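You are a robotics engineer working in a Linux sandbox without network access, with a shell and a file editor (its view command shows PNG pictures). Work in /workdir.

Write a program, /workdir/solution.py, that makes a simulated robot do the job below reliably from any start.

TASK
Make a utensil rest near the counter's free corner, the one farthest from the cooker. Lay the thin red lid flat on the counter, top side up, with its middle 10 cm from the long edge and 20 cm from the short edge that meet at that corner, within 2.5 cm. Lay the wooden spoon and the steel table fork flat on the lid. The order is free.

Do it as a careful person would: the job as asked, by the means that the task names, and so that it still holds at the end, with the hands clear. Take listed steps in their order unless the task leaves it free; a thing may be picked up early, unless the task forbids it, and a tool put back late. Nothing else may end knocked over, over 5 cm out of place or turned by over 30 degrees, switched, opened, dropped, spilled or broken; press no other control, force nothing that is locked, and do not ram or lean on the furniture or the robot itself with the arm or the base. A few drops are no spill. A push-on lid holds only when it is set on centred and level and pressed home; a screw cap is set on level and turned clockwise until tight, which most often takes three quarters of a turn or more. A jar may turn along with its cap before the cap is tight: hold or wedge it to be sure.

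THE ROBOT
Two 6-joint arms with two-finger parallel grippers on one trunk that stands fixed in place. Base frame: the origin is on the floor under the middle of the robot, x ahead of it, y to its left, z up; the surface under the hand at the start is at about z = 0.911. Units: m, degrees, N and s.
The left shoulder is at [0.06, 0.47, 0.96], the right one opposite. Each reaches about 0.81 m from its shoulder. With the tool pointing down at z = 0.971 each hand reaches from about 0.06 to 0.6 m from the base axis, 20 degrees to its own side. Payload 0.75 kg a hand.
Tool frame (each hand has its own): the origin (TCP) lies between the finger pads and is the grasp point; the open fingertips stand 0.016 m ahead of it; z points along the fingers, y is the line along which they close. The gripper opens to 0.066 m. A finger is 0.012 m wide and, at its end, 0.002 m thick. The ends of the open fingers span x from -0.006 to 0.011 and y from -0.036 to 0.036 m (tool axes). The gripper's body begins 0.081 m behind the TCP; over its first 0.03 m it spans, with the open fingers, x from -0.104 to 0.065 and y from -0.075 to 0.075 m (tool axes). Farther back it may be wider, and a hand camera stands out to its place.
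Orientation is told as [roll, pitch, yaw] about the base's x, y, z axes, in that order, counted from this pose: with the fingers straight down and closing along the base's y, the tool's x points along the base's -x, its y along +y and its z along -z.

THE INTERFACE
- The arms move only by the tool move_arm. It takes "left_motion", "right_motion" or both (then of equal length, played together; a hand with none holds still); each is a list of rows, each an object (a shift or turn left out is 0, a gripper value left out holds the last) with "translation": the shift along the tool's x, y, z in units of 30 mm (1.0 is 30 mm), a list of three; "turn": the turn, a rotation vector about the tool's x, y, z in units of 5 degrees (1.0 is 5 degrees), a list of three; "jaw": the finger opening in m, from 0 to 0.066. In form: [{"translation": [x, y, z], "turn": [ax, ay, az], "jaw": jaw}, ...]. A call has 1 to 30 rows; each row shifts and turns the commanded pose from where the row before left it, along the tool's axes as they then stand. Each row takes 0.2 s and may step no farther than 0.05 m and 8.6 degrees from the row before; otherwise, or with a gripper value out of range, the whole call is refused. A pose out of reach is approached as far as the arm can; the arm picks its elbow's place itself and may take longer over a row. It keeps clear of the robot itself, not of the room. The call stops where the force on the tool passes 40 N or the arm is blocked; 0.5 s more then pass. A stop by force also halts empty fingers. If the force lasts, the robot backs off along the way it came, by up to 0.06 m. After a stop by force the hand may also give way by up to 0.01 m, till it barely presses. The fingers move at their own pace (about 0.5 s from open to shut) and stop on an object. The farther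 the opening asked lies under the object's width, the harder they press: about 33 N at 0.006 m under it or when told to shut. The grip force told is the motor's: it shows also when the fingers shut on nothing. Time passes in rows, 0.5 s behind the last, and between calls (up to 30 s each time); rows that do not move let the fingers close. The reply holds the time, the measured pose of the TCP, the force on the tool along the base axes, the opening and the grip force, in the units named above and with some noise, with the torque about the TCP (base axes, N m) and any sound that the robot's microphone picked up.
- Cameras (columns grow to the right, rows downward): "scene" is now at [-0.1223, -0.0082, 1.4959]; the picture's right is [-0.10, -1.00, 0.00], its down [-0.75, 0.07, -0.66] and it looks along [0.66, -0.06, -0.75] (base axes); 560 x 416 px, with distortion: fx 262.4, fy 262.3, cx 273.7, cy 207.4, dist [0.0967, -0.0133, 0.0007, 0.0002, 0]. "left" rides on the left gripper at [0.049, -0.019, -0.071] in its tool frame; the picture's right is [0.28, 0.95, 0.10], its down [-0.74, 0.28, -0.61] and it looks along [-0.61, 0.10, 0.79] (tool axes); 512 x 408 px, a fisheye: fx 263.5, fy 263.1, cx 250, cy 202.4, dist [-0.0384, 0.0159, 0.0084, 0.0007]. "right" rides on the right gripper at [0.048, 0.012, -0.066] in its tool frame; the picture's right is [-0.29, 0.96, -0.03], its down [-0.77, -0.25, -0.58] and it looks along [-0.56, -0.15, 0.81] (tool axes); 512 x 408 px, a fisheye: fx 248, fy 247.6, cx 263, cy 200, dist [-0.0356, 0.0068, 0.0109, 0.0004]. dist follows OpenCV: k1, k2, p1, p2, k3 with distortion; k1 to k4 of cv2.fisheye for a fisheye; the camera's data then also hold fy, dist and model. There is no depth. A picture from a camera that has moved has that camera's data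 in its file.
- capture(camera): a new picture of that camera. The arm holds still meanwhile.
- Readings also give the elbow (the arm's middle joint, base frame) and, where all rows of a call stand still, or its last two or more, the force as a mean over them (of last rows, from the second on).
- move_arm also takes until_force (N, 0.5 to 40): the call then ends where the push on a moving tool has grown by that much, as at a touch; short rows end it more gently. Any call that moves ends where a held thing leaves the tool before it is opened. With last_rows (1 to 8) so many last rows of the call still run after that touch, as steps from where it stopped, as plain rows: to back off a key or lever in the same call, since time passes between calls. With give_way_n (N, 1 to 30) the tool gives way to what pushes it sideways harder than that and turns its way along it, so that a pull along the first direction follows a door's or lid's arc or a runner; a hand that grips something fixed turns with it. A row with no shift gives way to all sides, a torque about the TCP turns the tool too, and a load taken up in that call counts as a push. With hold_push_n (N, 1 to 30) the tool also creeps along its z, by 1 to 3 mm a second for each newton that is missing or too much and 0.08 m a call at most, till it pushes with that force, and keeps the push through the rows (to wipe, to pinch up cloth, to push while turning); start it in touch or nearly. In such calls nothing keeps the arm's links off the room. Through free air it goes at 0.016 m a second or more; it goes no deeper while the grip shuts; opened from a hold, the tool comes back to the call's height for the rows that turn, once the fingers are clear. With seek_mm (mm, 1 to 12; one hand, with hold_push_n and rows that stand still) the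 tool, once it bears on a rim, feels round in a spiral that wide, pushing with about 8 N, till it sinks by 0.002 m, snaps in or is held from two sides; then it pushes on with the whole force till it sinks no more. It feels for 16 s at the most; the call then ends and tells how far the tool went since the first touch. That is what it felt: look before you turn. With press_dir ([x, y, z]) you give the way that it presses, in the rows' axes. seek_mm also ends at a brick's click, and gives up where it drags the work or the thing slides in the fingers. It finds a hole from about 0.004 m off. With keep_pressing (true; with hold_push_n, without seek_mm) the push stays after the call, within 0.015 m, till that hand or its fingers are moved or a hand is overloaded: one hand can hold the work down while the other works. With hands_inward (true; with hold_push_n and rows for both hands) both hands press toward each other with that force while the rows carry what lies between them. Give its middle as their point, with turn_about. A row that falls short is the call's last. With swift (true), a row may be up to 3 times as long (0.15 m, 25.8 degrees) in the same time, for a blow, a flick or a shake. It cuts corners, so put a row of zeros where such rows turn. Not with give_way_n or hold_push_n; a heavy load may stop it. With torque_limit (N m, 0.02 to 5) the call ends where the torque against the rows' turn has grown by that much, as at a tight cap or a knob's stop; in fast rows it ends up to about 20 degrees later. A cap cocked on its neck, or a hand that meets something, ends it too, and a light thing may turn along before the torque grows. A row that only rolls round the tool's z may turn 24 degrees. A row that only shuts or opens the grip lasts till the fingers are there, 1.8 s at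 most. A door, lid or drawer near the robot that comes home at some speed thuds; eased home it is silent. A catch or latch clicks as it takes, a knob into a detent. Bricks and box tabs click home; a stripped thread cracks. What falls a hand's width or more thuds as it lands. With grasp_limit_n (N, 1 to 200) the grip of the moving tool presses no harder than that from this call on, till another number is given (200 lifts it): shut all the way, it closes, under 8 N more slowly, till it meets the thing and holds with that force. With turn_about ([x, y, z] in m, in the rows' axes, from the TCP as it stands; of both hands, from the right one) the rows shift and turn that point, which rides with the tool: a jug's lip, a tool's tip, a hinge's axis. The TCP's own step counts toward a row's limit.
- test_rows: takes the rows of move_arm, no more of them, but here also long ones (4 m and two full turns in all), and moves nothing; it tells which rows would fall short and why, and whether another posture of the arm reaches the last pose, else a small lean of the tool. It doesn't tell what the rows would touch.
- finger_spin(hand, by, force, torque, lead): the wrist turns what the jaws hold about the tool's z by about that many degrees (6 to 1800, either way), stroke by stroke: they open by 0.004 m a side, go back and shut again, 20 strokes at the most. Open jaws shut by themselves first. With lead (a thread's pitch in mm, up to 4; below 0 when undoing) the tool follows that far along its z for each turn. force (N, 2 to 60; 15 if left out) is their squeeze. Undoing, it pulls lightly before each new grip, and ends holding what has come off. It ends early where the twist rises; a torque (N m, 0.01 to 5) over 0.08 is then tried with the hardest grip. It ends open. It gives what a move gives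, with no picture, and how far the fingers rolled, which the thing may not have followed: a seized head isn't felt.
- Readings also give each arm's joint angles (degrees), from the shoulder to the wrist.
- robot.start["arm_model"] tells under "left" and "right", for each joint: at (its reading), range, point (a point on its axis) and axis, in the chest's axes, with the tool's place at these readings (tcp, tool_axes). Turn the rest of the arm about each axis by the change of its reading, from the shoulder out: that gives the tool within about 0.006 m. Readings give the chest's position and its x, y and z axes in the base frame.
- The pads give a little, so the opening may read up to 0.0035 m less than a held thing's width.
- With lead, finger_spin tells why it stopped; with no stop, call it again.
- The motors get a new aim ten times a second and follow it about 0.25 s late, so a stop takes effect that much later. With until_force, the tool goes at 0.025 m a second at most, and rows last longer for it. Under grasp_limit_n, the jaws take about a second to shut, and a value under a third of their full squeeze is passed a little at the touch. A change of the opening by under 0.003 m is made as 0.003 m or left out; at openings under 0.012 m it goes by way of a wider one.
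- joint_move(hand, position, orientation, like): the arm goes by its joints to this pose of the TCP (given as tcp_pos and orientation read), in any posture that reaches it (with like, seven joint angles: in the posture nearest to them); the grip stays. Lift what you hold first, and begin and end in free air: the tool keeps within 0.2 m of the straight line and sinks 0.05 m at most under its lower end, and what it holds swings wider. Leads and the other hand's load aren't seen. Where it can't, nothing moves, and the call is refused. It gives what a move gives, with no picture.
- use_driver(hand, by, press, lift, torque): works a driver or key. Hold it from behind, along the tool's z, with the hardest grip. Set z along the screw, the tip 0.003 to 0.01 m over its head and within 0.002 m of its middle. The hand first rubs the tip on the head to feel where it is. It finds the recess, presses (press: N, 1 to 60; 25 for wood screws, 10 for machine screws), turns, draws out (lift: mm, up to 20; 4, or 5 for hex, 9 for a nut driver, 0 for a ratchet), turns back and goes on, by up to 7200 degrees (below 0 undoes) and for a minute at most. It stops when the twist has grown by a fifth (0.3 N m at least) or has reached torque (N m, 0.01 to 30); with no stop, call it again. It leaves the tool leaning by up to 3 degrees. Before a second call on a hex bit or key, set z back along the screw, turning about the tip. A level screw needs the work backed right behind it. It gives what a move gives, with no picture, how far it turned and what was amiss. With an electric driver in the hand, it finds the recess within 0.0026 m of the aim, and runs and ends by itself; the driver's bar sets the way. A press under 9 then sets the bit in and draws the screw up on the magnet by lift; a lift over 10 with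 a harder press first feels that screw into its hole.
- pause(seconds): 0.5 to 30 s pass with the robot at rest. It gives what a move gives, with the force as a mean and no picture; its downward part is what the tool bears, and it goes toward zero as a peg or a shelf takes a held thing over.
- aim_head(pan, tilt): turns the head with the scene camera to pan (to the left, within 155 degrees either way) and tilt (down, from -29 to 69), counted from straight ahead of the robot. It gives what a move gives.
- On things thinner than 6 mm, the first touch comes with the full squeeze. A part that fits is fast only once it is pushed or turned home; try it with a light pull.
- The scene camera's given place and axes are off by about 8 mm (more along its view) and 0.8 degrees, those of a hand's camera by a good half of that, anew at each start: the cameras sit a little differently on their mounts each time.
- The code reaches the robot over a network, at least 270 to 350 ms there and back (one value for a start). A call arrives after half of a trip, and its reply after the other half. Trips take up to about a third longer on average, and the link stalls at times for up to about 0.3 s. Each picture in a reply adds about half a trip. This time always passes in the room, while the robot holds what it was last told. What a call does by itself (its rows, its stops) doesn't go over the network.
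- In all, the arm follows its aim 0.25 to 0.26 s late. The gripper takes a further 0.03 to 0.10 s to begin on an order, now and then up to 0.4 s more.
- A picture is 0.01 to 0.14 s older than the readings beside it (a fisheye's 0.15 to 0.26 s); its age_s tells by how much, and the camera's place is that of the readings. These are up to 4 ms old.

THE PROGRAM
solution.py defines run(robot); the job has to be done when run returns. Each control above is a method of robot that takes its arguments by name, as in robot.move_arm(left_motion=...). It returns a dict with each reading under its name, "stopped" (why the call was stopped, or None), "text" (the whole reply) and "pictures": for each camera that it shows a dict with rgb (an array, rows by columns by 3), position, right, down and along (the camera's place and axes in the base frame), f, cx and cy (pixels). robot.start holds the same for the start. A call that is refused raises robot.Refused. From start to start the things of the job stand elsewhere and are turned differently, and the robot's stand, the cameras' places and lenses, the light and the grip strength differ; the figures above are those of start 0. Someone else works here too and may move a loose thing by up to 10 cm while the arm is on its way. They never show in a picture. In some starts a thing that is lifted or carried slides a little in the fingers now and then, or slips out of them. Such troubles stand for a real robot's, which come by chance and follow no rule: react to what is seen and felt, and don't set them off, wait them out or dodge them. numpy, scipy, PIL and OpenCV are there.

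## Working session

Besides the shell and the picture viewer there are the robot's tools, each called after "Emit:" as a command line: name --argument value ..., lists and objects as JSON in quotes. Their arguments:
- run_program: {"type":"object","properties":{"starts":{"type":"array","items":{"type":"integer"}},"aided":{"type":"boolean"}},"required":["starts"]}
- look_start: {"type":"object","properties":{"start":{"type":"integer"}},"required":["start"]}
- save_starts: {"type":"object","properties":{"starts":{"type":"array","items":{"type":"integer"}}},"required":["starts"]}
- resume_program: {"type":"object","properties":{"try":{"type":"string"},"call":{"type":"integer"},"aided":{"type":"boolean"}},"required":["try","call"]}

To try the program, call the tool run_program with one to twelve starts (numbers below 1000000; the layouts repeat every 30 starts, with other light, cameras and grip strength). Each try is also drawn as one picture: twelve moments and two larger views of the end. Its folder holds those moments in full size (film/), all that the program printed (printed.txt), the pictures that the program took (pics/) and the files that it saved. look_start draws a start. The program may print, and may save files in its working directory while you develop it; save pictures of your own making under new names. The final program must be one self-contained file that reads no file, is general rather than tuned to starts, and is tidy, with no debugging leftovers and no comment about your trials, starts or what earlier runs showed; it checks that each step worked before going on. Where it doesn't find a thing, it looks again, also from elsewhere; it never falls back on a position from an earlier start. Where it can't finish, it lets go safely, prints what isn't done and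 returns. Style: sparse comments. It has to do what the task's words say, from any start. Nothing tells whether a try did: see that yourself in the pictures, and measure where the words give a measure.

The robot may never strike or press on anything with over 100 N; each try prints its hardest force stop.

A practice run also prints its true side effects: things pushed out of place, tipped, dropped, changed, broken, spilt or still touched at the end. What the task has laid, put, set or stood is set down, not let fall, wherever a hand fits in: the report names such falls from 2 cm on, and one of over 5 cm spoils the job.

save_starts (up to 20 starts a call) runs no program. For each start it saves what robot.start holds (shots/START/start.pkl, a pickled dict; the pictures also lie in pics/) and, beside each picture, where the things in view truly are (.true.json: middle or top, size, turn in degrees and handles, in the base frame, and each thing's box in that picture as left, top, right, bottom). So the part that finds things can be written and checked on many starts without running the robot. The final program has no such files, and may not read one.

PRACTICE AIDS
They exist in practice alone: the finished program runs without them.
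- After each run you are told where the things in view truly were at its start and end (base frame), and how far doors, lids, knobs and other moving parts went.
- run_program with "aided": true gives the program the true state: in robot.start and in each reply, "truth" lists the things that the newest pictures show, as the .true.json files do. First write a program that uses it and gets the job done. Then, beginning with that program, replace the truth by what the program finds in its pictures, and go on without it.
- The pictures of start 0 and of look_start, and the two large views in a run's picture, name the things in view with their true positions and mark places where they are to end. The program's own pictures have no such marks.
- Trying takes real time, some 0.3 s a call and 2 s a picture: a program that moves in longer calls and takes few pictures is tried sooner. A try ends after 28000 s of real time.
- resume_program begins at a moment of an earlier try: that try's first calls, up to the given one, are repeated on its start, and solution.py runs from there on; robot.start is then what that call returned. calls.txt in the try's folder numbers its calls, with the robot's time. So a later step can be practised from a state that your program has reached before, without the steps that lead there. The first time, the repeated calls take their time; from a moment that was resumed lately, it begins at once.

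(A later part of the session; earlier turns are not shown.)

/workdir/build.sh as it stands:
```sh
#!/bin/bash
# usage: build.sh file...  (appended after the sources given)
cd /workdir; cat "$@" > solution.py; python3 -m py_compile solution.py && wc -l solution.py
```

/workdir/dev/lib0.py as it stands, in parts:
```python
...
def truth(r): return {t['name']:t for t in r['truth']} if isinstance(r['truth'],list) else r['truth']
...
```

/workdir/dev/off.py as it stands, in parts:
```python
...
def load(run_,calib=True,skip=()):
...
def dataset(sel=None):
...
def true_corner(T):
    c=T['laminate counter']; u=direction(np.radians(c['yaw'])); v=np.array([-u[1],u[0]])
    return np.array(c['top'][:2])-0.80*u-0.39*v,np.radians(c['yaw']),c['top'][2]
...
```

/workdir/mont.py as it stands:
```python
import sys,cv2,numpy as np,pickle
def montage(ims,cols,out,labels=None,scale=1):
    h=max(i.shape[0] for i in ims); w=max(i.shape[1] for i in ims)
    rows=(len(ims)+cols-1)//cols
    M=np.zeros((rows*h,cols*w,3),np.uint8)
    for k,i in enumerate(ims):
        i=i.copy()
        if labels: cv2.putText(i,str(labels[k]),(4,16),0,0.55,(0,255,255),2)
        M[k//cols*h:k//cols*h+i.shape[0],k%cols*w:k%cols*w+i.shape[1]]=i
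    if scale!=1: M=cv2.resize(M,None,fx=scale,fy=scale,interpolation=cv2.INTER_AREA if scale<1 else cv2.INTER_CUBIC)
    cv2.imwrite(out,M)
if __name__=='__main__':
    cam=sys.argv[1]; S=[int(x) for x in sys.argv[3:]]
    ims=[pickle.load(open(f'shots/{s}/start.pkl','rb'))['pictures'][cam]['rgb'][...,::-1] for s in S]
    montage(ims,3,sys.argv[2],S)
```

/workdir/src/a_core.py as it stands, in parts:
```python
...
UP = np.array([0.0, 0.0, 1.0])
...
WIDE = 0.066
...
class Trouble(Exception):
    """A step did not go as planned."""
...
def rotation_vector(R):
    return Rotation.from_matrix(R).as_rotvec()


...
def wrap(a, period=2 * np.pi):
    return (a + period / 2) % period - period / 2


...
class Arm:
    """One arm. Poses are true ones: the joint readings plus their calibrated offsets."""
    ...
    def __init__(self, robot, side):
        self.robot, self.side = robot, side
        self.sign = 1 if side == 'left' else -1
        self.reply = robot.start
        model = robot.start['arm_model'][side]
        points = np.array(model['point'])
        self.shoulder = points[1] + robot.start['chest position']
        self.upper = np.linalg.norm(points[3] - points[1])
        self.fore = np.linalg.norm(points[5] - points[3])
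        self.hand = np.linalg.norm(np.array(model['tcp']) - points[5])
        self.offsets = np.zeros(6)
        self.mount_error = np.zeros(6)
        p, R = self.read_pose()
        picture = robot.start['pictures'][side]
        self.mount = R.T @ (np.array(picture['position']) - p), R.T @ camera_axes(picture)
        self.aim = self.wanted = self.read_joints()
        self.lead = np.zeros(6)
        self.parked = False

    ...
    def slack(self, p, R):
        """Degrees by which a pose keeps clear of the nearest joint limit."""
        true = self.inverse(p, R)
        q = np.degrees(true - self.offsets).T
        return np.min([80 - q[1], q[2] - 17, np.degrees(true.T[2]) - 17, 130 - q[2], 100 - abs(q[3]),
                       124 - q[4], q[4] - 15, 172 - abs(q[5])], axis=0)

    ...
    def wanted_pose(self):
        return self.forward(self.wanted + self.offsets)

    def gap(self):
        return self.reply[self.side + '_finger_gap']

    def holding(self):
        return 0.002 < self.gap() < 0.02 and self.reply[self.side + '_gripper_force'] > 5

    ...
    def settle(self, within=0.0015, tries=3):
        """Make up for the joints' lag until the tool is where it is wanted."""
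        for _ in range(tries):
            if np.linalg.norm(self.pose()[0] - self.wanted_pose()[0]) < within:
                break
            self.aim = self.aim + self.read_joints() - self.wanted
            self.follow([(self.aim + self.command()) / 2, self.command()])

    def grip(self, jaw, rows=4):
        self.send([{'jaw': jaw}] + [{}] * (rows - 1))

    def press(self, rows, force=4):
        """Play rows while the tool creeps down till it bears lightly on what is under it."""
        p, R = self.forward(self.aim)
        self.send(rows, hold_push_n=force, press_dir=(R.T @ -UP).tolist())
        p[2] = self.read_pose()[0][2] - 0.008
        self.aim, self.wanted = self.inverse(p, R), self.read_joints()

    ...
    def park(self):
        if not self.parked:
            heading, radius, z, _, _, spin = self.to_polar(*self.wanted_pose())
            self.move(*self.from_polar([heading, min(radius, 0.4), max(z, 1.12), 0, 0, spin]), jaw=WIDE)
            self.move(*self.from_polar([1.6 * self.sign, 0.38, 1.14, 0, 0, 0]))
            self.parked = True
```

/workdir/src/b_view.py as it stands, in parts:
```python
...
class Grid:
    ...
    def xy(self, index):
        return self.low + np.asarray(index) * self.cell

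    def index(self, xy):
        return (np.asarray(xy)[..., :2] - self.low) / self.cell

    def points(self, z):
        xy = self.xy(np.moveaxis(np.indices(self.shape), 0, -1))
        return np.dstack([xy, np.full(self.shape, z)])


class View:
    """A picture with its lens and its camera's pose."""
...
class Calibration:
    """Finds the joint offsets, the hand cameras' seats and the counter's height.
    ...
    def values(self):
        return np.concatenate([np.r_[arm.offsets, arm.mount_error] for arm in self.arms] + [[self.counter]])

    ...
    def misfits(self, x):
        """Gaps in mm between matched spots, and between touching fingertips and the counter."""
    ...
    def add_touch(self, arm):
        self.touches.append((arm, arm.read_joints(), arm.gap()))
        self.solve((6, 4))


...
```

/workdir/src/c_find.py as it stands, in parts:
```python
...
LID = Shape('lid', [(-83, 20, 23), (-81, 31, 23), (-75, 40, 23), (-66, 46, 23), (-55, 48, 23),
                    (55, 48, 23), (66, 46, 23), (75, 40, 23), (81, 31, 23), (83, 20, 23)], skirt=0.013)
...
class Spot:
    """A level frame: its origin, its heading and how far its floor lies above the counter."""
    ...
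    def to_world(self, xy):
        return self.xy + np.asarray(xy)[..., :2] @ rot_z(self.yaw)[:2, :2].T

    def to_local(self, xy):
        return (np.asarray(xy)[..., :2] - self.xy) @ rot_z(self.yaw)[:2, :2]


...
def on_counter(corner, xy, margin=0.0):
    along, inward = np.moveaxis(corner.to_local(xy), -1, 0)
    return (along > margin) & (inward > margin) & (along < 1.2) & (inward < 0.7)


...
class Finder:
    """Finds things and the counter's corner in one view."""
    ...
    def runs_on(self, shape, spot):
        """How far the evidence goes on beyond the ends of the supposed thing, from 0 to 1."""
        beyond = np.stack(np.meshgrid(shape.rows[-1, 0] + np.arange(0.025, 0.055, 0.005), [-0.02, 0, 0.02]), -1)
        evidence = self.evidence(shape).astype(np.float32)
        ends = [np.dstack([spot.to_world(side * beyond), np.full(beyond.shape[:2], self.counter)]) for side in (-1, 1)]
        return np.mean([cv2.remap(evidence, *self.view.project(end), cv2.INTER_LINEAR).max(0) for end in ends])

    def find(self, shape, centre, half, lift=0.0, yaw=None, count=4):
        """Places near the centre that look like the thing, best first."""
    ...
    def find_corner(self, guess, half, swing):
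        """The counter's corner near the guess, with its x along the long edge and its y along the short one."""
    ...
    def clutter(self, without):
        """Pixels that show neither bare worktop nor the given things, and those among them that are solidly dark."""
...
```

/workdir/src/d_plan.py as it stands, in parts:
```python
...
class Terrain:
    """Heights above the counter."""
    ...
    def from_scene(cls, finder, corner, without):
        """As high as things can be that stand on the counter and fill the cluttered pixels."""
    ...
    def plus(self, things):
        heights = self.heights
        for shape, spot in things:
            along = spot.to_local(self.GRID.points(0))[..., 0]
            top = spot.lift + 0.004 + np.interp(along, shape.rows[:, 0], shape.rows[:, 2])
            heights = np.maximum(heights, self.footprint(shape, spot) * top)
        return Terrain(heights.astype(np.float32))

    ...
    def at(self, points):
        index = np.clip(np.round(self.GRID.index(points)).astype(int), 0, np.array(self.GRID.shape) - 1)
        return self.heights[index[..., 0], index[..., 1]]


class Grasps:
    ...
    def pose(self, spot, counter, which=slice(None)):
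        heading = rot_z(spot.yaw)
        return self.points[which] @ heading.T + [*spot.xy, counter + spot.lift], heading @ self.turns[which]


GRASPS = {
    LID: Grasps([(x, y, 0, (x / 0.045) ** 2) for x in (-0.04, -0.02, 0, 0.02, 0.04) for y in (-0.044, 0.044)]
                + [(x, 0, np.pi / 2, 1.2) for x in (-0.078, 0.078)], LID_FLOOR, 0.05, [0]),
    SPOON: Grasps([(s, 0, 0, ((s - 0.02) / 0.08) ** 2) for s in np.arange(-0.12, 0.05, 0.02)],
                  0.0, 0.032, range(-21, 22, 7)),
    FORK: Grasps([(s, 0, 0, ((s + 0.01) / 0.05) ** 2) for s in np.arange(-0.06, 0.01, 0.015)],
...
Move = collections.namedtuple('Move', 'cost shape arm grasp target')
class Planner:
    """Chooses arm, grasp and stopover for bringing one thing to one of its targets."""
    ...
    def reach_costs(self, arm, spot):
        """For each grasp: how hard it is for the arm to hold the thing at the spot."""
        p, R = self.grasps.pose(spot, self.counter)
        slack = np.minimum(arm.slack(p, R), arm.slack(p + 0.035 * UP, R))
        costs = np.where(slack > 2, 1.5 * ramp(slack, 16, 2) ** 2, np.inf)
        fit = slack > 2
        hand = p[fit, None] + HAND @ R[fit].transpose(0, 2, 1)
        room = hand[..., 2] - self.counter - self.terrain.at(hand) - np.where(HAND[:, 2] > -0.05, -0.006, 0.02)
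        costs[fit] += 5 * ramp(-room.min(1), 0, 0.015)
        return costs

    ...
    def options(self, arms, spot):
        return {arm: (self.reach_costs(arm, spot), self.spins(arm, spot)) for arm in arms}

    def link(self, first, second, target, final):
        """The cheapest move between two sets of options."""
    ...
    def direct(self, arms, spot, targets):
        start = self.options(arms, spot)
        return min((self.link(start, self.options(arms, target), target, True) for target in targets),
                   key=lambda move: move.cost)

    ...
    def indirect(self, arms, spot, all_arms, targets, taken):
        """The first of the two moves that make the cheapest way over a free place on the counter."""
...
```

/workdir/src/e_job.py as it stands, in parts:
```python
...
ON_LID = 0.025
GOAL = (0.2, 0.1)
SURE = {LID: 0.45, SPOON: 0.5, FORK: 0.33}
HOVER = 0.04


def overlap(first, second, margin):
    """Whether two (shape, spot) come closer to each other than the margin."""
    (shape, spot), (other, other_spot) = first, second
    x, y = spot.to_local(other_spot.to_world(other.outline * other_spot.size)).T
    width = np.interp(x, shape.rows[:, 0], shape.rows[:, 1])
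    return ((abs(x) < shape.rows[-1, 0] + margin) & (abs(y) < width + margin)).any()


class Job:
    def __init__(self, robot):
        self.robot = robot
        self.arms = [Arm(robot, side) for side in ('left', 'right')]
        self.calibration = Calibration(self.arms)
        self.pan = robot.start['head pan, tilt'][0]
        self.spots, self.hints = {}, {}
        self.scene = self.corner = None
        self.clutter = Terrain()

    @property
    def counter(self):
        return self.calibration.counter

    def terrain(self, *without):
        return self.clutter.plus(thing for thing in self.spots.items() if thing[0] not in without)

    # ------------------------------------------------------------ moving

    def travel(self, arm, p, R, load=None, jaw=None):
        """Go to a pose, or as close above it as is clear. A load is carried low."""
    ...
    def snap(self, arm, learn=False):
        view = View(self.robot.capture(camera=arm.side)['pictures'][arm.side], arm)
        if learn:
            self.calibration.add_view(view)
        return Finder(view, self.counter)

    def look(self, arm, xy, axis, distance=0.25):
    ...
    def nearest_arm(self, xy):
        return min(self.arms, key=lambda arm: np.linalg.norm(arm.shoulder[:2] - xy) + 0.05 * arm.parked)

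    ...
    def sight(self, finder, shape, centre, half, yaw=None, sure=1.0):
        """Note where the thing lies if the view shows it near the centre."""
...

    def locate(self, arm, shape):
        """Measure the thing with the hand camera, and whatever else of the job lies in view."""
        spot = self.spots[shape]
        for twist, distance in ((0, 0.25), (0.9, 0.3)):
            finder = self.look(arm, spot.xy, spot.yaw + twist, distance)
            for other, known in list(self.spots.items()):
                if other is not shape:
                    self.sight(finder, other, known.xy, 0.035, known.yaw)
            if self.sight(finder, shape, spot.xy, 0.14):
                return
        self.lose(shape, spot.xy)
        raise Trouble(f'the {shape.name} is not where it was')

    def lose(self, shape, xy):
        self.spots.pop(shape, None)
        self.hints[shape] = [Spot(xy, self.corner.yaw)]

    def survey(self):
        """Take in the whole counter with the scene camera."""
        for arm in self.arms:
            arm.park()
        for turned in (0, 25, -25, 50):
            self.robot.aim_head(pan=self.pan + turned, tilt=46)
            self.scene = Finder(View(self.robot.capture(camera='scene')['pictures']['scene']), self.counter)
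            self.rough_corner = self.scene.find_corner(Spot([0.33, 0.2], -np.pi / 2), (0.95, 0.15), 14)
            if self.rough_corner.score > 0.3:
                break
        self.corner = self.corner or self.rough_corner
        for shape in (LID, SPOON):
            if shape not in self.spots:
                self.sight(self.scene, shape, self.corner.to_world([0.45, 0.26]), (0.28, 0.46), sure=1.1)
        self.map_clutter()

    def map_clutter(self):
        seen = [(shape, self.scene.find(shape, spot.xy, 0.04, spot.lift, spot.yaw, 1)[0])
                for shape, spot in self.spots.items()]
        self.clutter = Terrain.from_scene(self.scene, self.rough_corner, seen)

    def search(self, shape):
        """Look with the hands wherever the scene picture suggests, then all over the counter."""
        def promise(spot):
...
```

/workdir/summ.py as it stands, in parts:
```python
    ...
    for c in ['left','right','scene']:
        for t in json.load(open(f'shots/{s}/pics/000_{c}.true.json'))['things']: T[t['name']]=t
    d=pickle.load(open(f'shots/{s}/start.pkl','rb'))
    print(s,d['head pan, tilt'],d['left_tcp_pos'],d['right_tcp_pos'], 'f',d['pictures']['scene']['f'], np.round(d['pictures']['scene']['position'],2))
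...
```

View /workdir/start0/pics/000_scene.png

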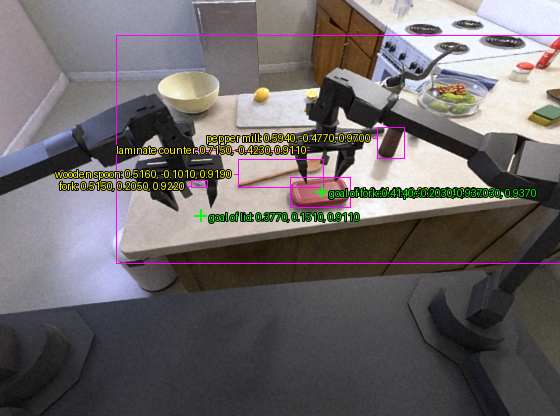

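```bash
cd /workdir && rm -f dev/cands.pkl && cp src/e_job.py dev/e_job_old.py && python3 - <<'EOF'
s=open('src/e_job.py').read()
head=s[:s.index('class Job:')]
head=head.replace("HOVER = 0.04\n","HOVER = 0.04\nSLOTS = {FORK: (0.0, 0.014), SPOON: (0.01, 0.019)}\nTHINGS = (LID, FORK, SPOON)\n")
mid=s[s.index('    @property\n    def counter'):s.index('    def locate(')]
new=head+'''class Job:
    def __init__(self, robot):
        self.robot = robot
        self.arms = [Arm(robot, side) for side in ('left', 'right')]
        self.calibration = Calibration(self.arms)
        self.pan = robot.start['head pan, tilt'][0]
        self.spots, self.in_scene, self.done = {}, {}, set()
        self.scene = self.corner = self.rough_corner = None
        self.clutter = Terrain()

'''+mid+'''    def locate(self, arm, shape):
        """Measure the thing with the hand camera, and whatever else of the job lies in view."""
        spot = self.spots[shape]
        for twist, distance in ((0, 0.25), (0.9, 0.3)):
            finder = self.look(arm, spot.xy, spot.yaw + twist, distance)
            for other, known in list(self.spots.items()):
                if other is not shape and other not in self.done:
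                    self.sight(finder, other, known.xy, 0.035, known.yaw)
            if self.sight(finder, shape, spot.xy, 0.14):
                return
        del self.spots[shape]
        self.scene = None
        raise Trouble(f'the {shape.name} is not where it was')

    def survey(self):
        """Take in the whole counter with the scene camera."""
        for arm in self.arms:
            arm.park()
        for turned in (0, 25, -25, 50):
            self.robot.aim_head(pan=self.pan + turned, tilt=46)
            self.scene = Finder(View(self.robot.capture(camera='scene')['pictures']['scene']), self.counter)
            self.rough_corner = self.scene.find_corner(Spot([0.33, 0.2], -np.pi / 2), (0.95, 0.15), 14)
            if self.rough_corner.score > 0.3:
                break
        self.corner = self.corner or self.rough_corner
        for shape in (LID, SPOON):
            if shape not in self.spots:
                self.sight(self.scene, shape, self.corner.to_world([0.45, 0.26]), (0.28, 0.46), sure=1.1)
        self.in_scene = {}
        self.map_clutter()

    def map_clutter(self):
        for shape, spot in self.spots.items():
            if shape not in self.in_scene:
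                self.in_scene[shape] = self.scene.find(shape, spot.xy, 0.04, spot.lift, spot.yaw, 1)[0]
        self.clutter = Terrain.from_scene(self.scene, self.rough_corner, self.in_scene.items())

    def search(self, shape):
        """Look with the hands wherever the scene picture suggests, then all over the counter."""
        def promise(spot):
            far = np.linalg.norm(spot.xy - self.nearest_arm(spot.xy).shoulder[:2])
            taken = any(overlap((shape, spot), thing, 0.005) for thing in self.in_scene.items())
            tall = self.clutter.at(spot.to_world(shape.outline)).max() > 0.08
            return spot.score - 2 * max(far - 0.72, 0) - 0.4 * (taken + tall + self.scene.runs_on(shape, spot))

        if not self.scene:
            self.survey()
        if shape in self.spots:
            return
        guesses = self.scene.find(shape, self.corner.to_world([0.45, 0.26]), (0.28, 0.46), count=12)
        places = []
        for guess in sorted(guesses, key=promise, reverse=True):
            if on_counter(self.corner, guess.xy, 0.03) and all(np.linalg.norm(guess.xy - p.xy) > 0.08 for p in places):
                places.append(guess)
        sweep = [Spot(self.corner.to_world([along, inward]), self.corner.yaw)
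                 for along in (0.13, 0.35, 0.57, 0.79) for inward in (0.37, 0.14)]
        for place in places[:3] + sweep:
            try:
                finder = self.look(self.nearest_arm(place.xy), place.xy, place.yaw)
            except Trouble:
                continue
            if self.sight(finder, shape, place.xy, 0.16):
                self.map_clutter()
                return
        self.scene = None
        raise Trouble(f'the {shape.name} was not found')

    def inspect(self, arm):
        """Measure the corner and what lies near it in one picture, and note what is as it should be."""
        self.done = set()
        for along, half in ((0.14, 0.07), (0.09, 0.11)):
            finder = self.look(arm, self.corner.to_world([along, 0.08]), self.corner.yaw, 0.3)
            corner = finder.find_corner(self.corner, (half, half), 6)
            if corner.score > 0.3:
                break
        else:
            raise Trouble("the counter's corner is not clear to see")
        self.corner, corner.arm = corner, arm
        goal = corner.to_world(GOAL)
        for shape in THINGS:
            if shape in self.spots and np.linalg.norm(self.spots[shape].xy - goal) < 0.1:
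                if self.sight(finder, shape, goal, 0.12) and self.in_place(shape):
                    self.done.add(shape)

    def in_place(self, shape):
        spot = self.spots[shape]
        if shape is LID:
            return np.linalg.norm(self.corner.to_local(spot.xy) - GOAL) < 0.014
        if LID not in self.done:
            return False
        lid = self.spots[LID]
        along, across = lid.to_local(spot.to_world([[-0.06, 0], [0.06, 0]])).T
        return spot.lift > 0 and abs(along.mean()) < 0.03 and abs(across).max() < 0.028

    # ------------------------------------------------------------ choosing

    def targets(self, shape):
        goal = self.corner.to_world(GOAL)
        if shape is LID:
            return [Spot(goal, self.corner.yaw + np.radians(twist)) for twist in (0, -20, 20)]
        lid = self.spots[LID] if LID in self.done else Spot(goal, self.corner.yaw)
        frames = [Spot(lid.xy, lid.yaw + half_turn) for half_turn in (0, np.pi)]
        return [Spot(frame.to_world(np.multiply(SLOTS[shape], [1, side])), frame.yaw, ON_LID, self.spots[shape].size)
                for frame in frames for side in (-1, 1)]

    def plan(self, shape, arms, ignoring=(), keep_free=()):
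        """The next move on the thing's cheapest way to its place, or out of the lid's way."""
        spot = self.spots[shape]
        others = [thing for thing in self.spots.items() if thing[0] not in (shape, *ignoring)]
        terrain = self.clutter.plus(others)
        planner = Planner(shape, terrain, self.counter, self.corner)
        if shape is LID:
            targets = [t for t in self.targets(LID) if not any(overlap((LID, t), other, 0.015) for other in others)]
        else:
            targets = [t for t in self.targets(shape) if keep_free
                       or not any(overlap((shape, t), other, 0.0) for other in others if other[1].lift)]
        move = planner.direct(arms, spot, [] if keep_free else targets)
        if move.cost > planner.STOPOVER + 1:
            taken = terrain.plus((LID, place) for place in [*self.targets(LID), *keep_free])
            move = min(move, planner.indirect(arms, spot, self.arms, targets, taken), key=lambda move: move.cost)
        return move

    def next_move(self, shape, arms):
        """Like plan, but first clears away what lies on the lid or bars its way. Gives each thing's arms."""
        move = self.plan(shape, arms[shape])
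        if shape is LID:
            needed = [self.spots[LID]]
            if move.cost > 9:
                unhindered = self.plan(LID, arms[LID], ignoring=THINGS)
                if unhindered.cost < move.cost - 4:
                    needed += [unhindered.target, self.targets(LID)[0]]
            for other in (SPOON, FORK):
                if other in self.spots and any(overlap((LID, place), (other, self.spots[other]), 0.02 * (n > 0))
                                               for n, place in enumerate(needed)):
                    move = self.plan(other, arms[other], keep_free=needed)
                    break
        if move.cost == np.inf:
            raise Trouble(f'no way was found to move the {move.shape.name}')
        return move

    # ------------------------------------------------------------ handling

    def pick(self, arm, shape, grasp):
        grasps = GRASPS[shape]
        spot = self.spots[shape]
        p, R = grasps.pose(spot, self.counter, grasp)
        self.travel(arm, p + HOVER * UP, R, jaw=WIDE)
        if not self.sight(self.snap(arm), shape, spot.xy, 0.02, spot.yaw, sure=0.9):
            raise Trouble(f'the {shape.name} has moved')
        p, R = grasps.pose(self.spots[shape], self.counter, grasp)
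        arm.move(p + 0.02 * UP, R, 0.015, jaw=grasps.jaw)
        arm.settle()
        arm.move(p + 0.003 * UP, R, 0.015)
        arm.press([{}] * 10)
        if abs(arm.pose()[0][2] - p[2]) < 0.004 and not grasps.floor + spot.lift:
            self.calibration.add_touch(arm)
        if shape is LID:
            arm.press([{'jaw': 0.0}] + [{}] * 3, 3)
        else:
            arm.grip(0.0)
        if not arm.holding():
            raise Trouble(f'the fingers missed the {shape.name}')
        p, R = arm.wanted_pose()
        arm.move(p + 0.022 * UP, R, 0.008)
        arm.settle(0.003)

    def place(self, arm, shape, grasp, target):
        grasps = GRASPS[shape]
        p, R = grasps.pose(target, self.counter, grasp)
        self.travel(arm, p + 0.018 * UP, R, load=(shape, grasp))
        if target.lift:
            lid = self.spots[LID]
            if self.sight(self.snap(arm), LID, lid.xy, 0.03, lid.yaw, sure=0.9):
                now = self.spots[LID]
                target = Spot(now.to_world(lid.to_local(target.xy)), target.yaw + now.yaw - lid.yaw, ON_LID)
                p, R = grasps.pose(target, self.counter, grasp)
        arm.move(p + 0.012 * UP, R, 0.01)
        arm.settle()
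        arm.move(p, R, 0.005)
        arm.settle(0.003, 1)
        self.spots[shape] = target

    def let_go(self, arm):
        arm.grip(min(arm.gap() + 0.016, WIDE))
        p, R = arm.wanted_pose()
        arm.move(p + 0.03 * UP - 0.03 * R[:, 2], R, 0.02)

    def transfer(self, move):
        _, shape, arm, grasp, target = move
        self.scene = None
        try:
            self.pick(arm, shape, grasp)
            self.place(arm, shape, grasp, target)
        except Trouble:
            if arm.holding():
                arm.press([{}] * 20)
            if arm.gap() < 0.02:
                self.spots[shape] = GRASPS[shape].spot(*arm.pose(), grasp)
            raise
        finally:
            self.let_go(arm)

    def at_goal(self, spot):
        return np.linalg.norm(self.corner.to_local(spot.xy) - GOAL) < 0.06

    def advance(self, shape):
        """Take the thing one move nearer to its place."""
        arms = dict.fromkeys(THINGS, self.arms)
        if shape not in self.spots:
            self.search(shape)
        while shape not in self.done:
            move = self.next_move(shape, arms)
            if self.at_goal(move.target) and self.corner.arm is not move.arm:
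                self.inspect(move.arm)
                arms[move.shape] = (move.arm,)
            elif arms[move.shape] != [move.arm]:
                self.locate(move.arm, move.shape)
                arms[move.shape] = [move.arm]
            else:
                self.transfer(move)
                if self.at_goal(move.target):
                    self.inspect(move.arm)
                return

    def work(self):
        tries = dict.fromkeys(THINGS, 0)
        for shape in (LID, SPOON, FORK):
            self.attempt(self.search, shape)
        while True:
            waiting = [shape for shape in THINGS if shape not in self.done and tries[shape] < 9]
            if not waiting or LID not in self.done and LID not in waiting:
                return
            tries[waiting[0]] += 1
            self.attempt(self.advance, waiting[0])

    def attempt(self, step, *arguments):
        try:
            step(*arguments)
        except (Trouble, self.robot.Refused) as trouble:
            print(trouble)


def run(robot):
    job = Job(robot)
    job.work()
    for arm in job.arms:
        job.attempt(arm.park)
    left = [shape.name for shape in THINGS if shape not in job.done]
    print('Not in place: ' + ', '.join(left) if left else 'The spoon and the fork lie on the lid near the corner.')
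'''
open('src/e_job.py','w').write(new)

s=open('src/d_plan.py').read()
s=s.replace('''heading @ self.turns[which]

''','''heading @ self.turns[which]

    def spot(self, p, R, which):
        """Where the thing is, seen from above, when the tool has this pose."""
        heading = R @ self.turns[which].T
        return Spot(p - heading @ self.points[which], np.arctan2(heading[1, 0], heading[0, 0]))

''',1)
s=s.replace('''        return min((self.link(start, self.options(arms, target), target, True) for target in targets),
                   key=lambda move: move.cost)''','''        return min((self.link(start, self.options(arms, target), target, True) for target in targets),
                   key=lambda move: move.cost, default=Move(np.inf, self.shape, None, None, None))''')
open('src/d_plan.py','w').write(s)
EOF
cat > src/z_debug.py <<'EOF'


import pickle, time, traceback
LOG=[]
import builtins
DBG=None
def dprint(*a,**k): builtins.print(*a,**k,file=DBG)
NAMES={'lid':'lid','spoon':'wooden spoon','fork':'fork'}
class Spy:
    def __init__(s,r): s.r=r; s.start=r.start; s.Refused=r.Refused; s.truth={}; LOG.append(('start',{},r.start)); s.see(r.start); s.t=0
    def see(s,r):
        for t in r.get('truth') or []: s.truth[t['name']]=t
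    def __getattr__(s,n):
        def f(**k):
            r=getattr(s.r,n)(**k); LOG.append((n,k,r)); s.see(r); s.t=r.get('clock',s.t)
            if n=='capture' and JOB: k['cal']=JOB[0].calibration.values()
            if r.get('stopped'): dprint(f'[{len(LOG)-1}] STOPPED',r['stopped'])
            for l in r['text'].split('\n'):
                if 'sound' in l.lower() or 'heard' in l.lower(): dprint(f'[{len(LOG)-1}] SOUND',l[:200])
            return r
        return f
def show(a,tag,target=None):
    p,R=a.pose(); pa,Ra=target or a.wanted_pose(); r=a.reply; h=a.side
    dprint(f"[{len(LOG)-1}] {tag} t={r['clock']:.0f} {h}",np.round(p,4),'err',np.round((p-pa)*1000,1),np.round(np.degrees(rotation_vector(R@Ra.T)),1),'F',r[h+'_force'],'gap',r[h+'_finger_gap'],'slack',round(float(a.slack(p,R))))
def showcal(c):
    x=c.values(); g=np.linalg.norm(c.misfits(x),axis=1)
    for n,a in enumerate(c.arms):
        if any(v.arm is a for v in c.views): dprint('  cal',a.side,np.round(np.degrees(a.offsets),1),np.round(a.mount_error[:3]*1000,1),np.round(np.degrees(a.mount_error[3:]),1),end='')
    dprint(' z',round(c.counter,4),'pairs',len(c.pairs),'n',len(g),'med',np.round(np.median(g),2) if len(g) else '','in',np.round((g<2).mean(),2) if len(g) else '')
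def sp(s): return 'None' if s is None else f'({s.xy[0]:.3f},{s.xy[1]:.3f},{np.degrees(wrap(s.yaw)):.0f}° l{s.lift} s{s.score:.2f})'
def terr(shape,spot):
    t=JOB[0].robot.truth.get(NAMES[shape.name])
    if not t: return ''
    ts=Spot(t['centre'],np.radians(t['yaw'])); d=ts.to_local(spot.xy)*1000
    return f"err {np.round(d)} {np.degrees(wrap(spot.yaw-ts.yaw,np.pi if shape is LID else 2*np.pi)):.0f}° tilt {t['tilt']} z {t['foot_top_z']}"
JOB=[]
def hook(cls,name):
    def deco(f):
        old=getattr(cls,name); setattr(cls,name,lambda s,*a,**k: f(old,s,*a,**k))
    return deco
def install():
    @hook(Job,'__init__')
    def _(old,s,r): old(s,r); JOB[:]=[s]
    @hook(Finder,'find')
    def _(old,s,shape,centre,half,lift=0.0,yaw=None,count=4):
        f=old(s,shape,centre,half,lift,yaw,count); i=max(n for n,l in enumerate(LOG) if l[0]=='capture' and any(p is s.view.lens for p in l[2]['pictures'].values()))
        LOG[i][1].setdefault('finds',[]).append((shape.name,np.array(centre),half,lift,yaw,[(x.xy,x.yaw,x.size,x.score) for x in f[:3]],JOB[0].calibration.values()))
        dprint(f'    [{i}] find',shape.name,'half',half,sp(f[0]),f'seen {f[0].seen:.2f} size {f[0].size:.2f} next',[round(float(x.score),2) for x in f[1:3]],terr(shape,f[0])); return f
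    @hook(Finder,'find_corner')
    def _(old,s,*a): c=old(s,*a); dprint('    corner',sp(c)); return c
    for name in('survey','search','locate','inspect','calibrate','pick','place','let_go','advance'):
        @hook(Job,name)
        def _(old,s,*a,name=name,**k):
            dprint(f'[{len(LOG)-1}] ==',name,*[getattr(x,'name',None) or getattr(x,'side','') for x in a])
            try: return old(s,*a,**k)
            except Trouble as t: dprint('  TROUBLE in',name,t); raise
            finally:
                if name in('calibrate','pick'): showcal(s.calibration)
                if name=='inspect':
                    dprint('  done',[x.name for x in s.done],'lid at',np.round(s.corner.to_local(s.spots[LID].xy),4) if LID in s.spots else None,
                           *[f"{u.name} {np.round(s.spots[LID].to_local(s.spots[u].xy)*1000)} {np.degrees(wrap(s.spots[u].yaw-s.spots[LID].yaw)):.0f}°" for u in(FORK,SPOON) if u in s.spots and s.spots[u].lift and LID in s.spots])
    @hook(Job,'plan')
    def _(old,s,shape,*a,**k):
        t=time.process_time(); m=old(s,shape,*a,**k); g=GRASPS[shape]
        dprint('  plan',shape.name,list(k),f'cost {m.cost:.2f}',m.arm and m.arm.side,m.arm and (np.round(g.points[m.grasp][:2],3).tolist(),np.round(g.turns[m.grasp][:,2],2).tolist()),'->',sp(m.target),'GOAL' if m.arm and s.at_goal(m.target) else '',f'{time.process_time()-t:.1f}s'); return m
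    for name in('trace','settle','grip','press'):
        @hook(Arm,name)
        def _(old,s,*a,name=name,**k):
            n=len(LOG); w=s.wanted_pose()
            try: return old(s,*a,**k)
            finally:
                if len(LOG)>n: show(s,'  '+name,w if name=='press' else None)
real_run=run
def run(robot):
    global DBG
    DBG=open('dbg.txt','w'); install(); spy=Spy(robot)
    try: globals().get('main',real_run)(spy); print('calls',len(LOG),'t',round(spy.t))
    except BaseException: dprint(traceback.format_exc()); raise
    finally: DBG.close(); pickle.dump(LOG,open('log.pkl','wb'))
EOF
cat > dev/t9.py <<'EOF'
exec(open('/workdir/dev/off.py').read())
# offline: plan the whole job from the truth and the scene picture
import sys as _s; DBG=_s.stdout
for n,arms,cal,V,T in dataset([int(a) for a in sys.argv[1:]]):
    class R_: start=arms[0].robot.start
    job=Job(R_); job.arms=arms; job.calibration=cal
    v=[v for v in V if v.cam=='scene'][1]; job.scene=Finder(v,cal.counter)
    job.rough_corner=job.scene.find_corner(Spot([0.33,0.2],-np.pi/2),(0.95,0.15),14)
    k,y,z=true_corner(T); job.corner=Spot(k,y)
    for s in THINGS: t=T[NAMES[s.name]]; job.spots[s]=Spot(t['centre'],np.radians(t['yaw']))
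    job.map_clutter(); out=[]; t0=time.time()
    for shape in THINGS:
        for _ in range(5):
            try: m=job.next_move(shape,dict.fromkeys(THINGS,arms))
            except Trouble as e: out.append('!!'+str(e)); break
            g=GRASPS[m.shape]; zt=g.turns[m.grasp][:,2]
            out.append(f"{m.shape.name}:{m.arm.side[0]}{'' if job.at_goal(m.target) else '~'} {m.cost:.1f} [{g.points[m.grasp][0]*1000:.0f} {np.degrees(np.arccos(-zt[2])):.0f}°{'' if g.level[m.grasp] else 'R'}]")
            job.spots[m.shape]=m.target
            if m.shape is shape and job.at_goal(m.target): job.done.add(shape); break
    print(n,n%30,' | '.join(out),f'{time.time()-t0:.0f}s',flush=True)
EOF
python3 dev/t9.py
```

```text
61 1 lid:r~ 4.2 [0 0°] | lid:l 1.7 [-25 36°] | fork:l~ 5.2 [5 42°R] | fork:l 0.0 [-15 0°] | spoon:l 0.3 [42 12°] 1s
62 2 lid:r 0.0 [0 0°] | fork:r 0.2 [-13 12°] | spoon:r~ 5.5 [42 23°R] | spoon:r 0.2 [22 12°] 1s
63 3 lid:r 0.0 [0 0°] | fork:r 1.8 [-35 36°] | spoon:r 0.1 [21 6°] 0s
64 4 lid:r 1.6 [25 36°] | fork:l~ 6.5 [5 38°R] | fork:l 0.1 [-14 6°] | spoon:r~ 5.9 [45 42°] | spoon:l 1.1 [43 24°] 1s
66 6 lid:l 2.7 [-78 36°] | fork:l 2.2 [-35 42°] | spoon:l 1.3 [44 30°] 0s
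67 7 lid:r 2.6 [45 36°] | fork:l 3.0 [-5 42°] | spoon:l 1.2 [43 24°] 0s
68 8 lid:r 0.6 [22 18°] | fork:l 2.1 [-50 36°] | spoon:l~ 10.5 [-125 37°R] | spoon:r 1.3 [-23 24°] 1s
69 9 lid:r~ 2.9 [0 0°] | lid:l 0.2 [-2 12°] | fork:l~ 10.1 [-65 41°R] | fork:l 0.1 [-15 0°] | spoon:l 4.5 [-105 42°] 1s
70 10 lid:r 0.1 [1 6°] | fork:r 1.6 [5 36°] | spoon:r~ 3.3 [21 6°] | spoon:r 0.5 [-2 18°] 1s
71 11 lid:r 0.3 [2 12°] | fork:l 0.8 [3 24°] | spoon:r 0.4 [41 6°] 0s
72 12 lid:l 0.8 [-23 24°] | fork:l 0.1 [1 6°] | spoon:l 2.2 [-64 30°] 0s
73 13 lid:l 0.4 [-2 18°] | fork:l 0.0 [-15 0°] | spoon:l 0.3 [-2 12°] 0s
74 14 lid:l 0.0 [0 0°] | fork:l 0.4 [-17 12°] | spoon:l 0.0 [21 6°] 0s
75 15 lid:r~ 5.8 [0 0°] | lid:l 3.2 [-45 42°] | fork:l 0.6 [2 18°] | spoon:r~ 4.2 [-23 24°] | spoon:l 0.2 [42 12°] 1s
76 16 lid:r 2.2 [25 36°] | fork:l 0.5 [-17 18°] | spoon:r 2.8 [-65 36°] 0s
77 17 lid:l 0.0 [-1 6°] | fork:l~ 7.2 [-50 38°R] | fork:l 0.0 [-15 0°] | spoon:l 0.6 [42 18°] 0s
79 19 lid:r 0.0 [0 0°] | fork:r 0.3 [-17 12°] | spoon:r 0.3 [20 0°] 0s
80 20 lid:l 1.4 [-24 30°] | fork:l~ 6.3 [-50 42°R] | fork:l 0.0 [-15 0°] | spoon:l 1.2 [44 30°] 0s
81 21 lid:r 0.1 [1 6°] | fork:l 1.0 [-19 30°] | !!no way was found to move the spoon 0s
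84 24 lid:l 0.0 [0 0°] | fork:l 0.8 [-18 24°] | spoon:l 0.1 [20 0°] 0s
85 25 lid:l 0.0 [0 0°] | fork:l 1.8 [-35 36°] | spoon:l 3.3 [15 36°] 0s
87 27 lid:l 0.0 [-1 6°] | !!no way was found to move the fork | spoon:l 0.3 [18 12°] 0s
88 28 lid:r~ 6.0 [45 42°] | lid:l 0.2 [2 12°] | fork:r~ 5.6 [5 42°R] | fork:l 0.2 [-17 12°] | spoon:l 2.5 [-45 36°] 1s
```

```bash
cd /workdir && cat > dev/t10.py <<'EOF'
exec(open('/workdir/dev/off.py').read())
import json
def rep(n,arms,T,z):
    out=[]
    for s in THINGS:
        if NAMES[s.name] not in T: out.append(s.name+' ?'); continue
        t=T[NAMES[s.name]]; spot=Spot(t['centre'],np.radians(t['yaw'])); g=GRASPS[s]
        o=[]
        for a in arms:
            sl=a.slack(*g.pose(spot,z)); d=spot.xy-a.shoulder[:2]
            o.append((round(sl.max()),a.side[0],round(float(np.linalg.norm(d)),2),round(float(np.degrees(wrap(spot.yaw-np.arctan2(d[1],d[0])))))))
        out.append(f'{s.name} '+str(max(o,key=lambda x:(x[0],-x[2]))))
    print(n,n%30,*out)
for n,arms,cal,V,T in dataset(): rep(n,arms,T,cal.counter)
for s in sorted(int(x) for x in os.listdir('shots')):
    T={}
    for c in ['left','right','scene']:
        for t in json.load(open(f'shots/{s}/pics/000_{c}.true.json'))['things']: T[t['name']]=t
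    class R_: start=pickle.load(open(f'shots/{s}/start.pkl','rb'))
    rep(s,[Arm(R_,x) for x in('left','right')],T,0.911)
print(R_.start['arm_model']['left'])
EOF
python3 dev/t10.py
```

```text
61 1 lid (51, 'r', 0.45, -95) fork (28, 'l', 0.65, -122) spoon (39, 'l', 0.57, -106)
62 2 lid (43, 'r', 0.32, -115) fork (48, 'r', 0.48, -133) spoon (30, 'r', 0.62, -105)
63 3 lid (52, 'r', 0.43, -45) fork (37, 'r', 0.6, 68) spoon (48, 'r', 0.49, 109)
64 4 lid (52, 'r', 0.42, -133) fork (25, 'l', 0.64, -112) spoon (23, 'r', 0.72, -161)
66 6 lid (49, 'r', 0.54, -165) fork (33, 'l', 0.64, -55) spoon (31, 'l', 0.65, 133)
67 7 lid (50, 'r', 0.52, 179) fork (36, 'l', 0.59, -77) spoon (33, 'l', 0.64, -137)
68 8 lid (46, 'r', 0.35, -107) fork (27, 'l', 0.72, 2) spoon (22, 'l', 0.81, -5)
69 9 lid (52, 'r', 0.43, -99) fork (15, 'l', 0.72, 51) spoon (32, 'l', 0.7, -48)
70 10 lid (46, 'r', 0.35, -94) fork (27, 'r', 0.66, -155) spoon (42, 'r', 0.57, -136)
71 11 lid (51, 'r', 0.4, -46) fork (32, 'l', 0.63, 156) spoon (39, 'r', 0.6, 146)
72 12 lid (51, 'r', 0.46, -141) fork (39, 'l', 0.57, 155) spoon (37, 'l', 0.69, 29)
73 13 lid (51, 'r', 0.48, -146) fork (42, 'l', 0.53, 131) spoon (48, 'l', 0.58, -22)
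74 14 lid (52, 'l', 0.51, -40) fork (41, 'l', 0.61, 9) spoon (42, 'l', 0.56, 130)
75 15 lid (51, 'r', 0.42, -78) fork (38, 'l', 0.59, -127) spoon (40, 'r', 0.63, -45)
76 16 lid (50, 'r', 0.38, -100) fork (37, 'l', 0.63, -2) spoon (44, 'r', 0.6, -42)
77 17 lid (49, 'r', 0.55, -150) fork (25, 'l', 0.66, 65) spoon (32, 'l', 0.66, -177)
79 19 lid (48, 'r', 0.39, 0) fork (43, 'r', 0.59, -29) spoon (46, 'r', 0.53, -132)
80 20 lid (52, 'r', 0.44, -138) fork (28, 'l', 0.67, 58) spoon (37, 'r', 0.61, 132)
81 21 lid (52, 'r', 0.4, -68) fork (34, 'l', 0.67, -15) spoon (-17, 'l', 0.75, 135)
84 24 lid (51, 'l', 0.45, -61) fork (37, 'l', 0.63, -30) spoon (51, 'l', 0.41, 179)
85 25 lid (49, 'l', 0.54, -50) fork (32, 'l', 0.67, -41) spoon (38, 'l', 0.59, -78)
87 27 lid (51, 'r', 0.51, -167) fork (9, 'l', 0.65, 84) spoon (49, 'l', 0.57, 28)
88 28 lid (51, 'r', 0.48, -129) fork (21, 'r', 0.7, 157) spoon (34, 'l', 0.72, -12)
0 0 lid (51, 'r', 0.44, -123) fork (43, 'l', 0.53, 96) spoon (38, 'r', 0.59, -113)
1 1 lid (51, 'r', 0.45, -95) fork (28, 'l', 0.65, -122) spoon (40, 'l', 0.57, -106)
3 3 lid (52, 'r', 0.43, -45) fork (37, 'r', 0.6, 68) spoon (48, 'r', 0.49, 109)
4 4 lid (51, 'r', 0.42, -133) fork (25, 'l', 0.64, -112) spoon (24, 'r', 0.72, -161)
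5 5 lid (51, 'r', 0.49, -139) fork (38, 'l', 0.59, -74) spoon (41, 'l', 0.55, 102)
6 6 lid (49, 'r', 0.54, -165) fork (34, 'l', 0.64, -55) spoon (32, 'l', 0.65, 133)
7 7 lid (49, 'r', 0.52, 179) fork (36, 'l', 0.59, -77) spoon (33, 'l', 0.64, -137)
8 8 lid (48, 'r', 0.35, -107) fork (28, 'l', 0.72, 2) spoon (23, 'l', 0.81, -5)
9 9 lid (52, 'r', 0.43, -99) fork (16, 'l', 0.72, 51) spoon (32, 'l', 0.7, -48)
10 10 lid (46, 'r', 0.35, -94) fork (27, 'r', 0.66, -154) spoon (42, 'r', 0.57, -136)
11 11 lid (52, 'r', 0.4, -46) fork (31, 'l', 0.63, 156) spoon (39, 'r', 0.6, 146)
12 12 lid (52, 'r', 0.46, -141) fork (39, 'l', 0.57, 155) spoon (37, 'l', 0.69, 29)
13 13 lid (51, 'r', 0.48, -146) fork (43, 'l', 0.53, 131) spoon (49, 'l', 0.58, -22)
14 14 lid (52, 'l', 0.51, -40) fork (41, 'l', 0.61, 9) spoon (41, 'l', 0.56, 130)
15 15 lid (49, 'r', 0.42, -78) fork (36, 'l', 0.59, -127) spoon (41, 'r', 0.63, -45)
16 16 lid (51, 'r', 0.38, -100) fork (38, 'l', 0.63, -2) spoon (44, 'r', 0.6, -42)
17 17 lid (49, 'r', 0.55, -150) fork (25, 'l', 0.66, 65) spoon (33, 'l', 0.66, -177)
18 18 lid (52, 'r', 0.48, -121) fork (41, 'l', 0.59, 47) spoon (35, 'l', 0.64, -140)
19 19 lid (50, 'r', 0.39, 0) fork (42, 'r', 0.59, -29) spoon (45, 'r', 0.53, -132)
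20 20 lid (52, 'r', 0.44, -138) fork (28, 'l', 0.67, 58) spoon (37, 'r', 0.61, 132)
21 21 lid (52, 'r', 0.4, -68) fork (34, 'l', 0.67, -15) spoon (-17, 'l', 0.75, 135)
22 22 lid (52, 'r', 0.48, -144) fork (30, 'l', 0.61, -102) spoon (36, 'l', 0.61, -123)
23 23 lid (52, 'r', 0.47, -139) fork (45, 'l', 0.57, 9) spoon (41, 'l', 0.58, -164)
24 24 lid (50, 'l', 0.45, -61) fork (37, 'l', 0.63, -30) spoon (50, 'l', 0.41, 179)
25 25 lid (49, 'l', 0.54, -50) fork (32, 'l', 0.67, -41) spoon (38, 'l', 0.59, -78)
26 26 lid (49, 'r', 0.55, -148) fork (44, 'l', 0.52, 85) spoon (43, 'l', 0.61, 48)
27 27 lid (51, 'r', 0.51, -167) fork (10, 'l', 0.65, 84) spoon (49, 'l', 0.57, 28)
28 28 lid (52, 'r', 0.48, -129) fork (21, 'r', 0.7, 156) spoon (34, 'l', 0.72, -12)
29 29 lid (51, 'r', 0.52, -140) fork (34, 'l', 0.6, 76) spoon (50, 'l', 0.46, 6)
30 0 lid (51, 'r', 0.44, -123) fork (43, 'l', 0.53, 96) spoon (38, 'r', 0.59, -113)
31 1 lid (51, 'r', 0.45, -95) fork (28, 'l', 0.64, -122) spoon (40, 'l', 0.57, -106)
32 2 lid (43, 'r', 0.32, -115) fork (48, 'r', 0.48, -133) spoon (30, 'r', 0.62, -105)
33 3 lid (52, 'r', 0.43, -45) fork (37, 'r', 0.6, 68) spoon (48, 'r', 0.49, 109)
34 4 lid (51, 'r', 0.42, -134) fork (25, 'l', 0.64, -112) spoon (24, 'r', 0.72, -161)
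35 5 lid (51, 'r', 0.49, -139) fork (38, 'l', 0.59, -74) spoon (41, 'l', 0.55, 102)
36 6 lid (49, 'r', 0.54, -165) fork (34, 'l', 0.64, -55) spoon (32, 'l', 0.65, 133)
37 7 lid (49, 'r', 0.52, 179) fork (36, 'l', 0.59, -77) spoon (33, 'l', 0.64, -137)
38 8 lid (48, 'r', 0.35, -107) fork (28, 'l', 0.72, 2) spoon (23, 'l', 0.81, -5)
39 9 lid (52, 'r', 0.43, -99) fork (16, 'l', 0.72, 51) spoon (32, 'l', 0.7, -48)
{'at': [59.83, 12.01, 0.0, 69.31, 0.09, 99.55, 59.8], 'range': [[-175.0, 175.0], [-104.0, 70.0], [0.0, 0.0], [2.0, 178.0], [-175.0, 175.0], [-105.0, 126.0], [-175.0, 175.0]], 'point': [[0.06, 0.47, -0.048], [0.06, 0.47, 0.0], [0.06, 0.47, 0.0], [0.1207, 0.3657, 0.281], [0.22, 0.1947, 0.3112], [0.2697, 0.1093, 0.3263], [0.2688, 0.1106, 0.2216]], 'axis': [[0.0, 0.0, -1.0], [0.8645, 0.5026, 0.0], [0.0, 0.0, 0.0], [0.8645, 0.5026, 0.0], [-0.4969, 0.8546, -0.1508], [0.8646, 0.5024, -0.0016], [0.009, -0.0123, 0.9999]], 'slides': [False, False, False, False, False, False, False], 'tcp': [0.268, 0.1117, 0.1266], 'tool_axes': [[-1.0, -0.0002, 0.0082], [-0.0001, 0.9999, 0.0123], [-0.0082, 0.0123, -0.9999]]}
```

```bash
cd /workdir && python3 - <<'EOF'
s=open('src/d_plan.py').read()
s=s.replace("slack = np.minimum(arm.slack(p, R), arm.slack(p + 0.035 * UP, R))","slack = np.minimum(arm.slack(p, R), arm.slack(p + 0.012 * UP, R))")
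open('src/d_plan.py','w').write(s)
s=open('src/e_job.py').read()
s=s.replace('''        if shape is LID:
            arm.press([{'jaw': 0.0}] + [{}] * 3, 3)
''','''        if not grasps.level[grasp]:
            arm.grip(0.016, 2)
            arm.press([{}] * 6)
        if shape is LID:
            arm.press([{'jaw': 0.0}] + [{}] * 3, 3)
''')
open('src/e_job.py','w').write(s)
EOF
cat > mk.sh <<'EOF'
#!/bin/bash
cd /workdir; ./build.sh src/a_core.py src/b_view.py src/c_find.py src/d_plan.py src/e_job.py src/z_debug.py "$@"
EOF
chmod +x mk.sh; ./mk.sh; python3 dev/t9.py 81 87
```

```text
1290 solution.py
81 21 lid:r 0.0 [0 0°] | fork:l 0.8 [-33 24°] | !!no way was found to move the spoon 0s
87 27 lid:l 0.0 [0 0°] | fork:l~ 8.0 [-16 22°R] | fork:l 0.0 [-15 0°] | spoon:l 0.3 [-1 6°] 0s
```

Emit:
run_program --starts '[0,14,73]' --aided true

```text
start 0: the program ran to its end; ended at 278 s after 116 calls; force stops 1, the hardest at 40 N; side effects: none; picture: runs/014_start0/film.png
truly, at the start (base frame, m): lid middle [0.414, -0.203, 0.929], turned -86.0 degrees; laminate counter top [0.715, -0.423, 0.911], turned -85.0 degrees; wooden spoon middle [0.516, -0.101, 0.919], turned -74.0 degrees; fork middle [0.515, 0.205, 0.922], turned 66.0 degrees; pepper mill head middle [0.594, -0.477, 1.054], turned to 0.0 degrees (shut 0.0, open 360.0); pepper mill middle [0.594, -0.477, 0.97], turned -69.0 degrees
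truly, at the end (base frame, m): lid middle [0.376, 0.144, 0.929], turned 73.0 degrees; laminate counter top [0.715, -0.423, 0.911], turned -85.0 degrees; wooden spoon middle [0.357, 0.148, 0.945], turned -107.0 degrees; fork middle [0.388, 0.135, 0.947], turned 73.0 degrees
truly, parts that move: pepper mill head turns from 0 (shut) to 360 (open) degrees: 0 at the start, 0 to 0 on the way, 0 at the end
the fork has moved
the left arm stopped: stopped in row 4 (left hand): the force on the tool passed its limit at 40 N (the readings are from after the stop); the commanded pose is now the measured one
The spoon and the fork lie on the lid near the corner.
calls 117 t 278

start 14: the program ran to its end; ended at 186 s after 91 calls; force stops 0; side effects: none; picture: runs/014_start14/film.png
truly, at the start (base frame, m): lid middle [0.378, 0.073, 0.93], turned -91.0 degrees; laminate counter top [0.647, -0.14, 0.911], turned -95.0 degrees; wooden spoon middle [0.513, 0.134, 0.919], turned 93.0 degrees; fork middle [0.655, 0.347, 0.922], turned -3.0 degrees; pepper mill head middle [0.498, -0.258, 1.054], turned to 0.0 degrees (shut 0.0, open 360.0); pepper mill middle [0.498, -0.258, 0.971], turned -84.0 degrees; salt shaker middle [0.588, -0.354, 0.955], turned -127.0 degrees; peeled avocado half middle [0.673, -0.568, 0.931]
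truly, at the end (base frame, m): lid middle [0.417, 0.476, 0.93], turned 62.0 degrees; laminate counter top [0.647, -0.14, 0.911], turned -95.0 degrees; wooden spoon middle [0.406, 0.495, 0.946], turned 62.0 degrees; fork middle [0.428, 0.47, 0.947], turned 62.0 degrees
truly, parts that move: pepper mill head turns from 0 (shut) to 360 (open) degrees: 0 at the start, 0 to 0 on the way, 0 at the end
The spoon and the fork lie on the lid near the corner.
calls 92 t 186

start 73: the program ran to its end; ended at 240 s after 108 calls; force stops 0; side effects: none; picture: runs/014_start73/film.png
truly, at the start (base frame, m): lid middle [0.338, -0.08, 0.93], turned -91.0 degrees; laminate counter top [0.678, -0.385, 0.911], turned -91.0 degrees; wooden spoon middle [0.607, 0.281, 0.919], turned -41.0 degrees; fork middle [0.496, 0.167, 0.922], turned 96.0 degrees; potato masher middle [0.554, -0.191, 0.941], turned 127.0 degrees
truly, at the end (base frame, m): lid middle [0.397, 0.216, 0.93], turned 110.0 degrees; laminate counter top [0.678, -0.385, 0.911], turned -91.0 degrees; wooden spoon middle [0.381, 0.209, 0.946], turned -70.0 degrees; fork middle [0.409, 0.221, 0.948], turned 110.0 degrees
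truly, parts that move: pepper mill head turns from 0 (shut) to 360 (open) degrees: 0 at the start, 0 to 0 on the way, 0 at the end
the lid has moved
the lid has moved
The spoon and the fork lie on the lid near the corner.
calls 109 t 240
```

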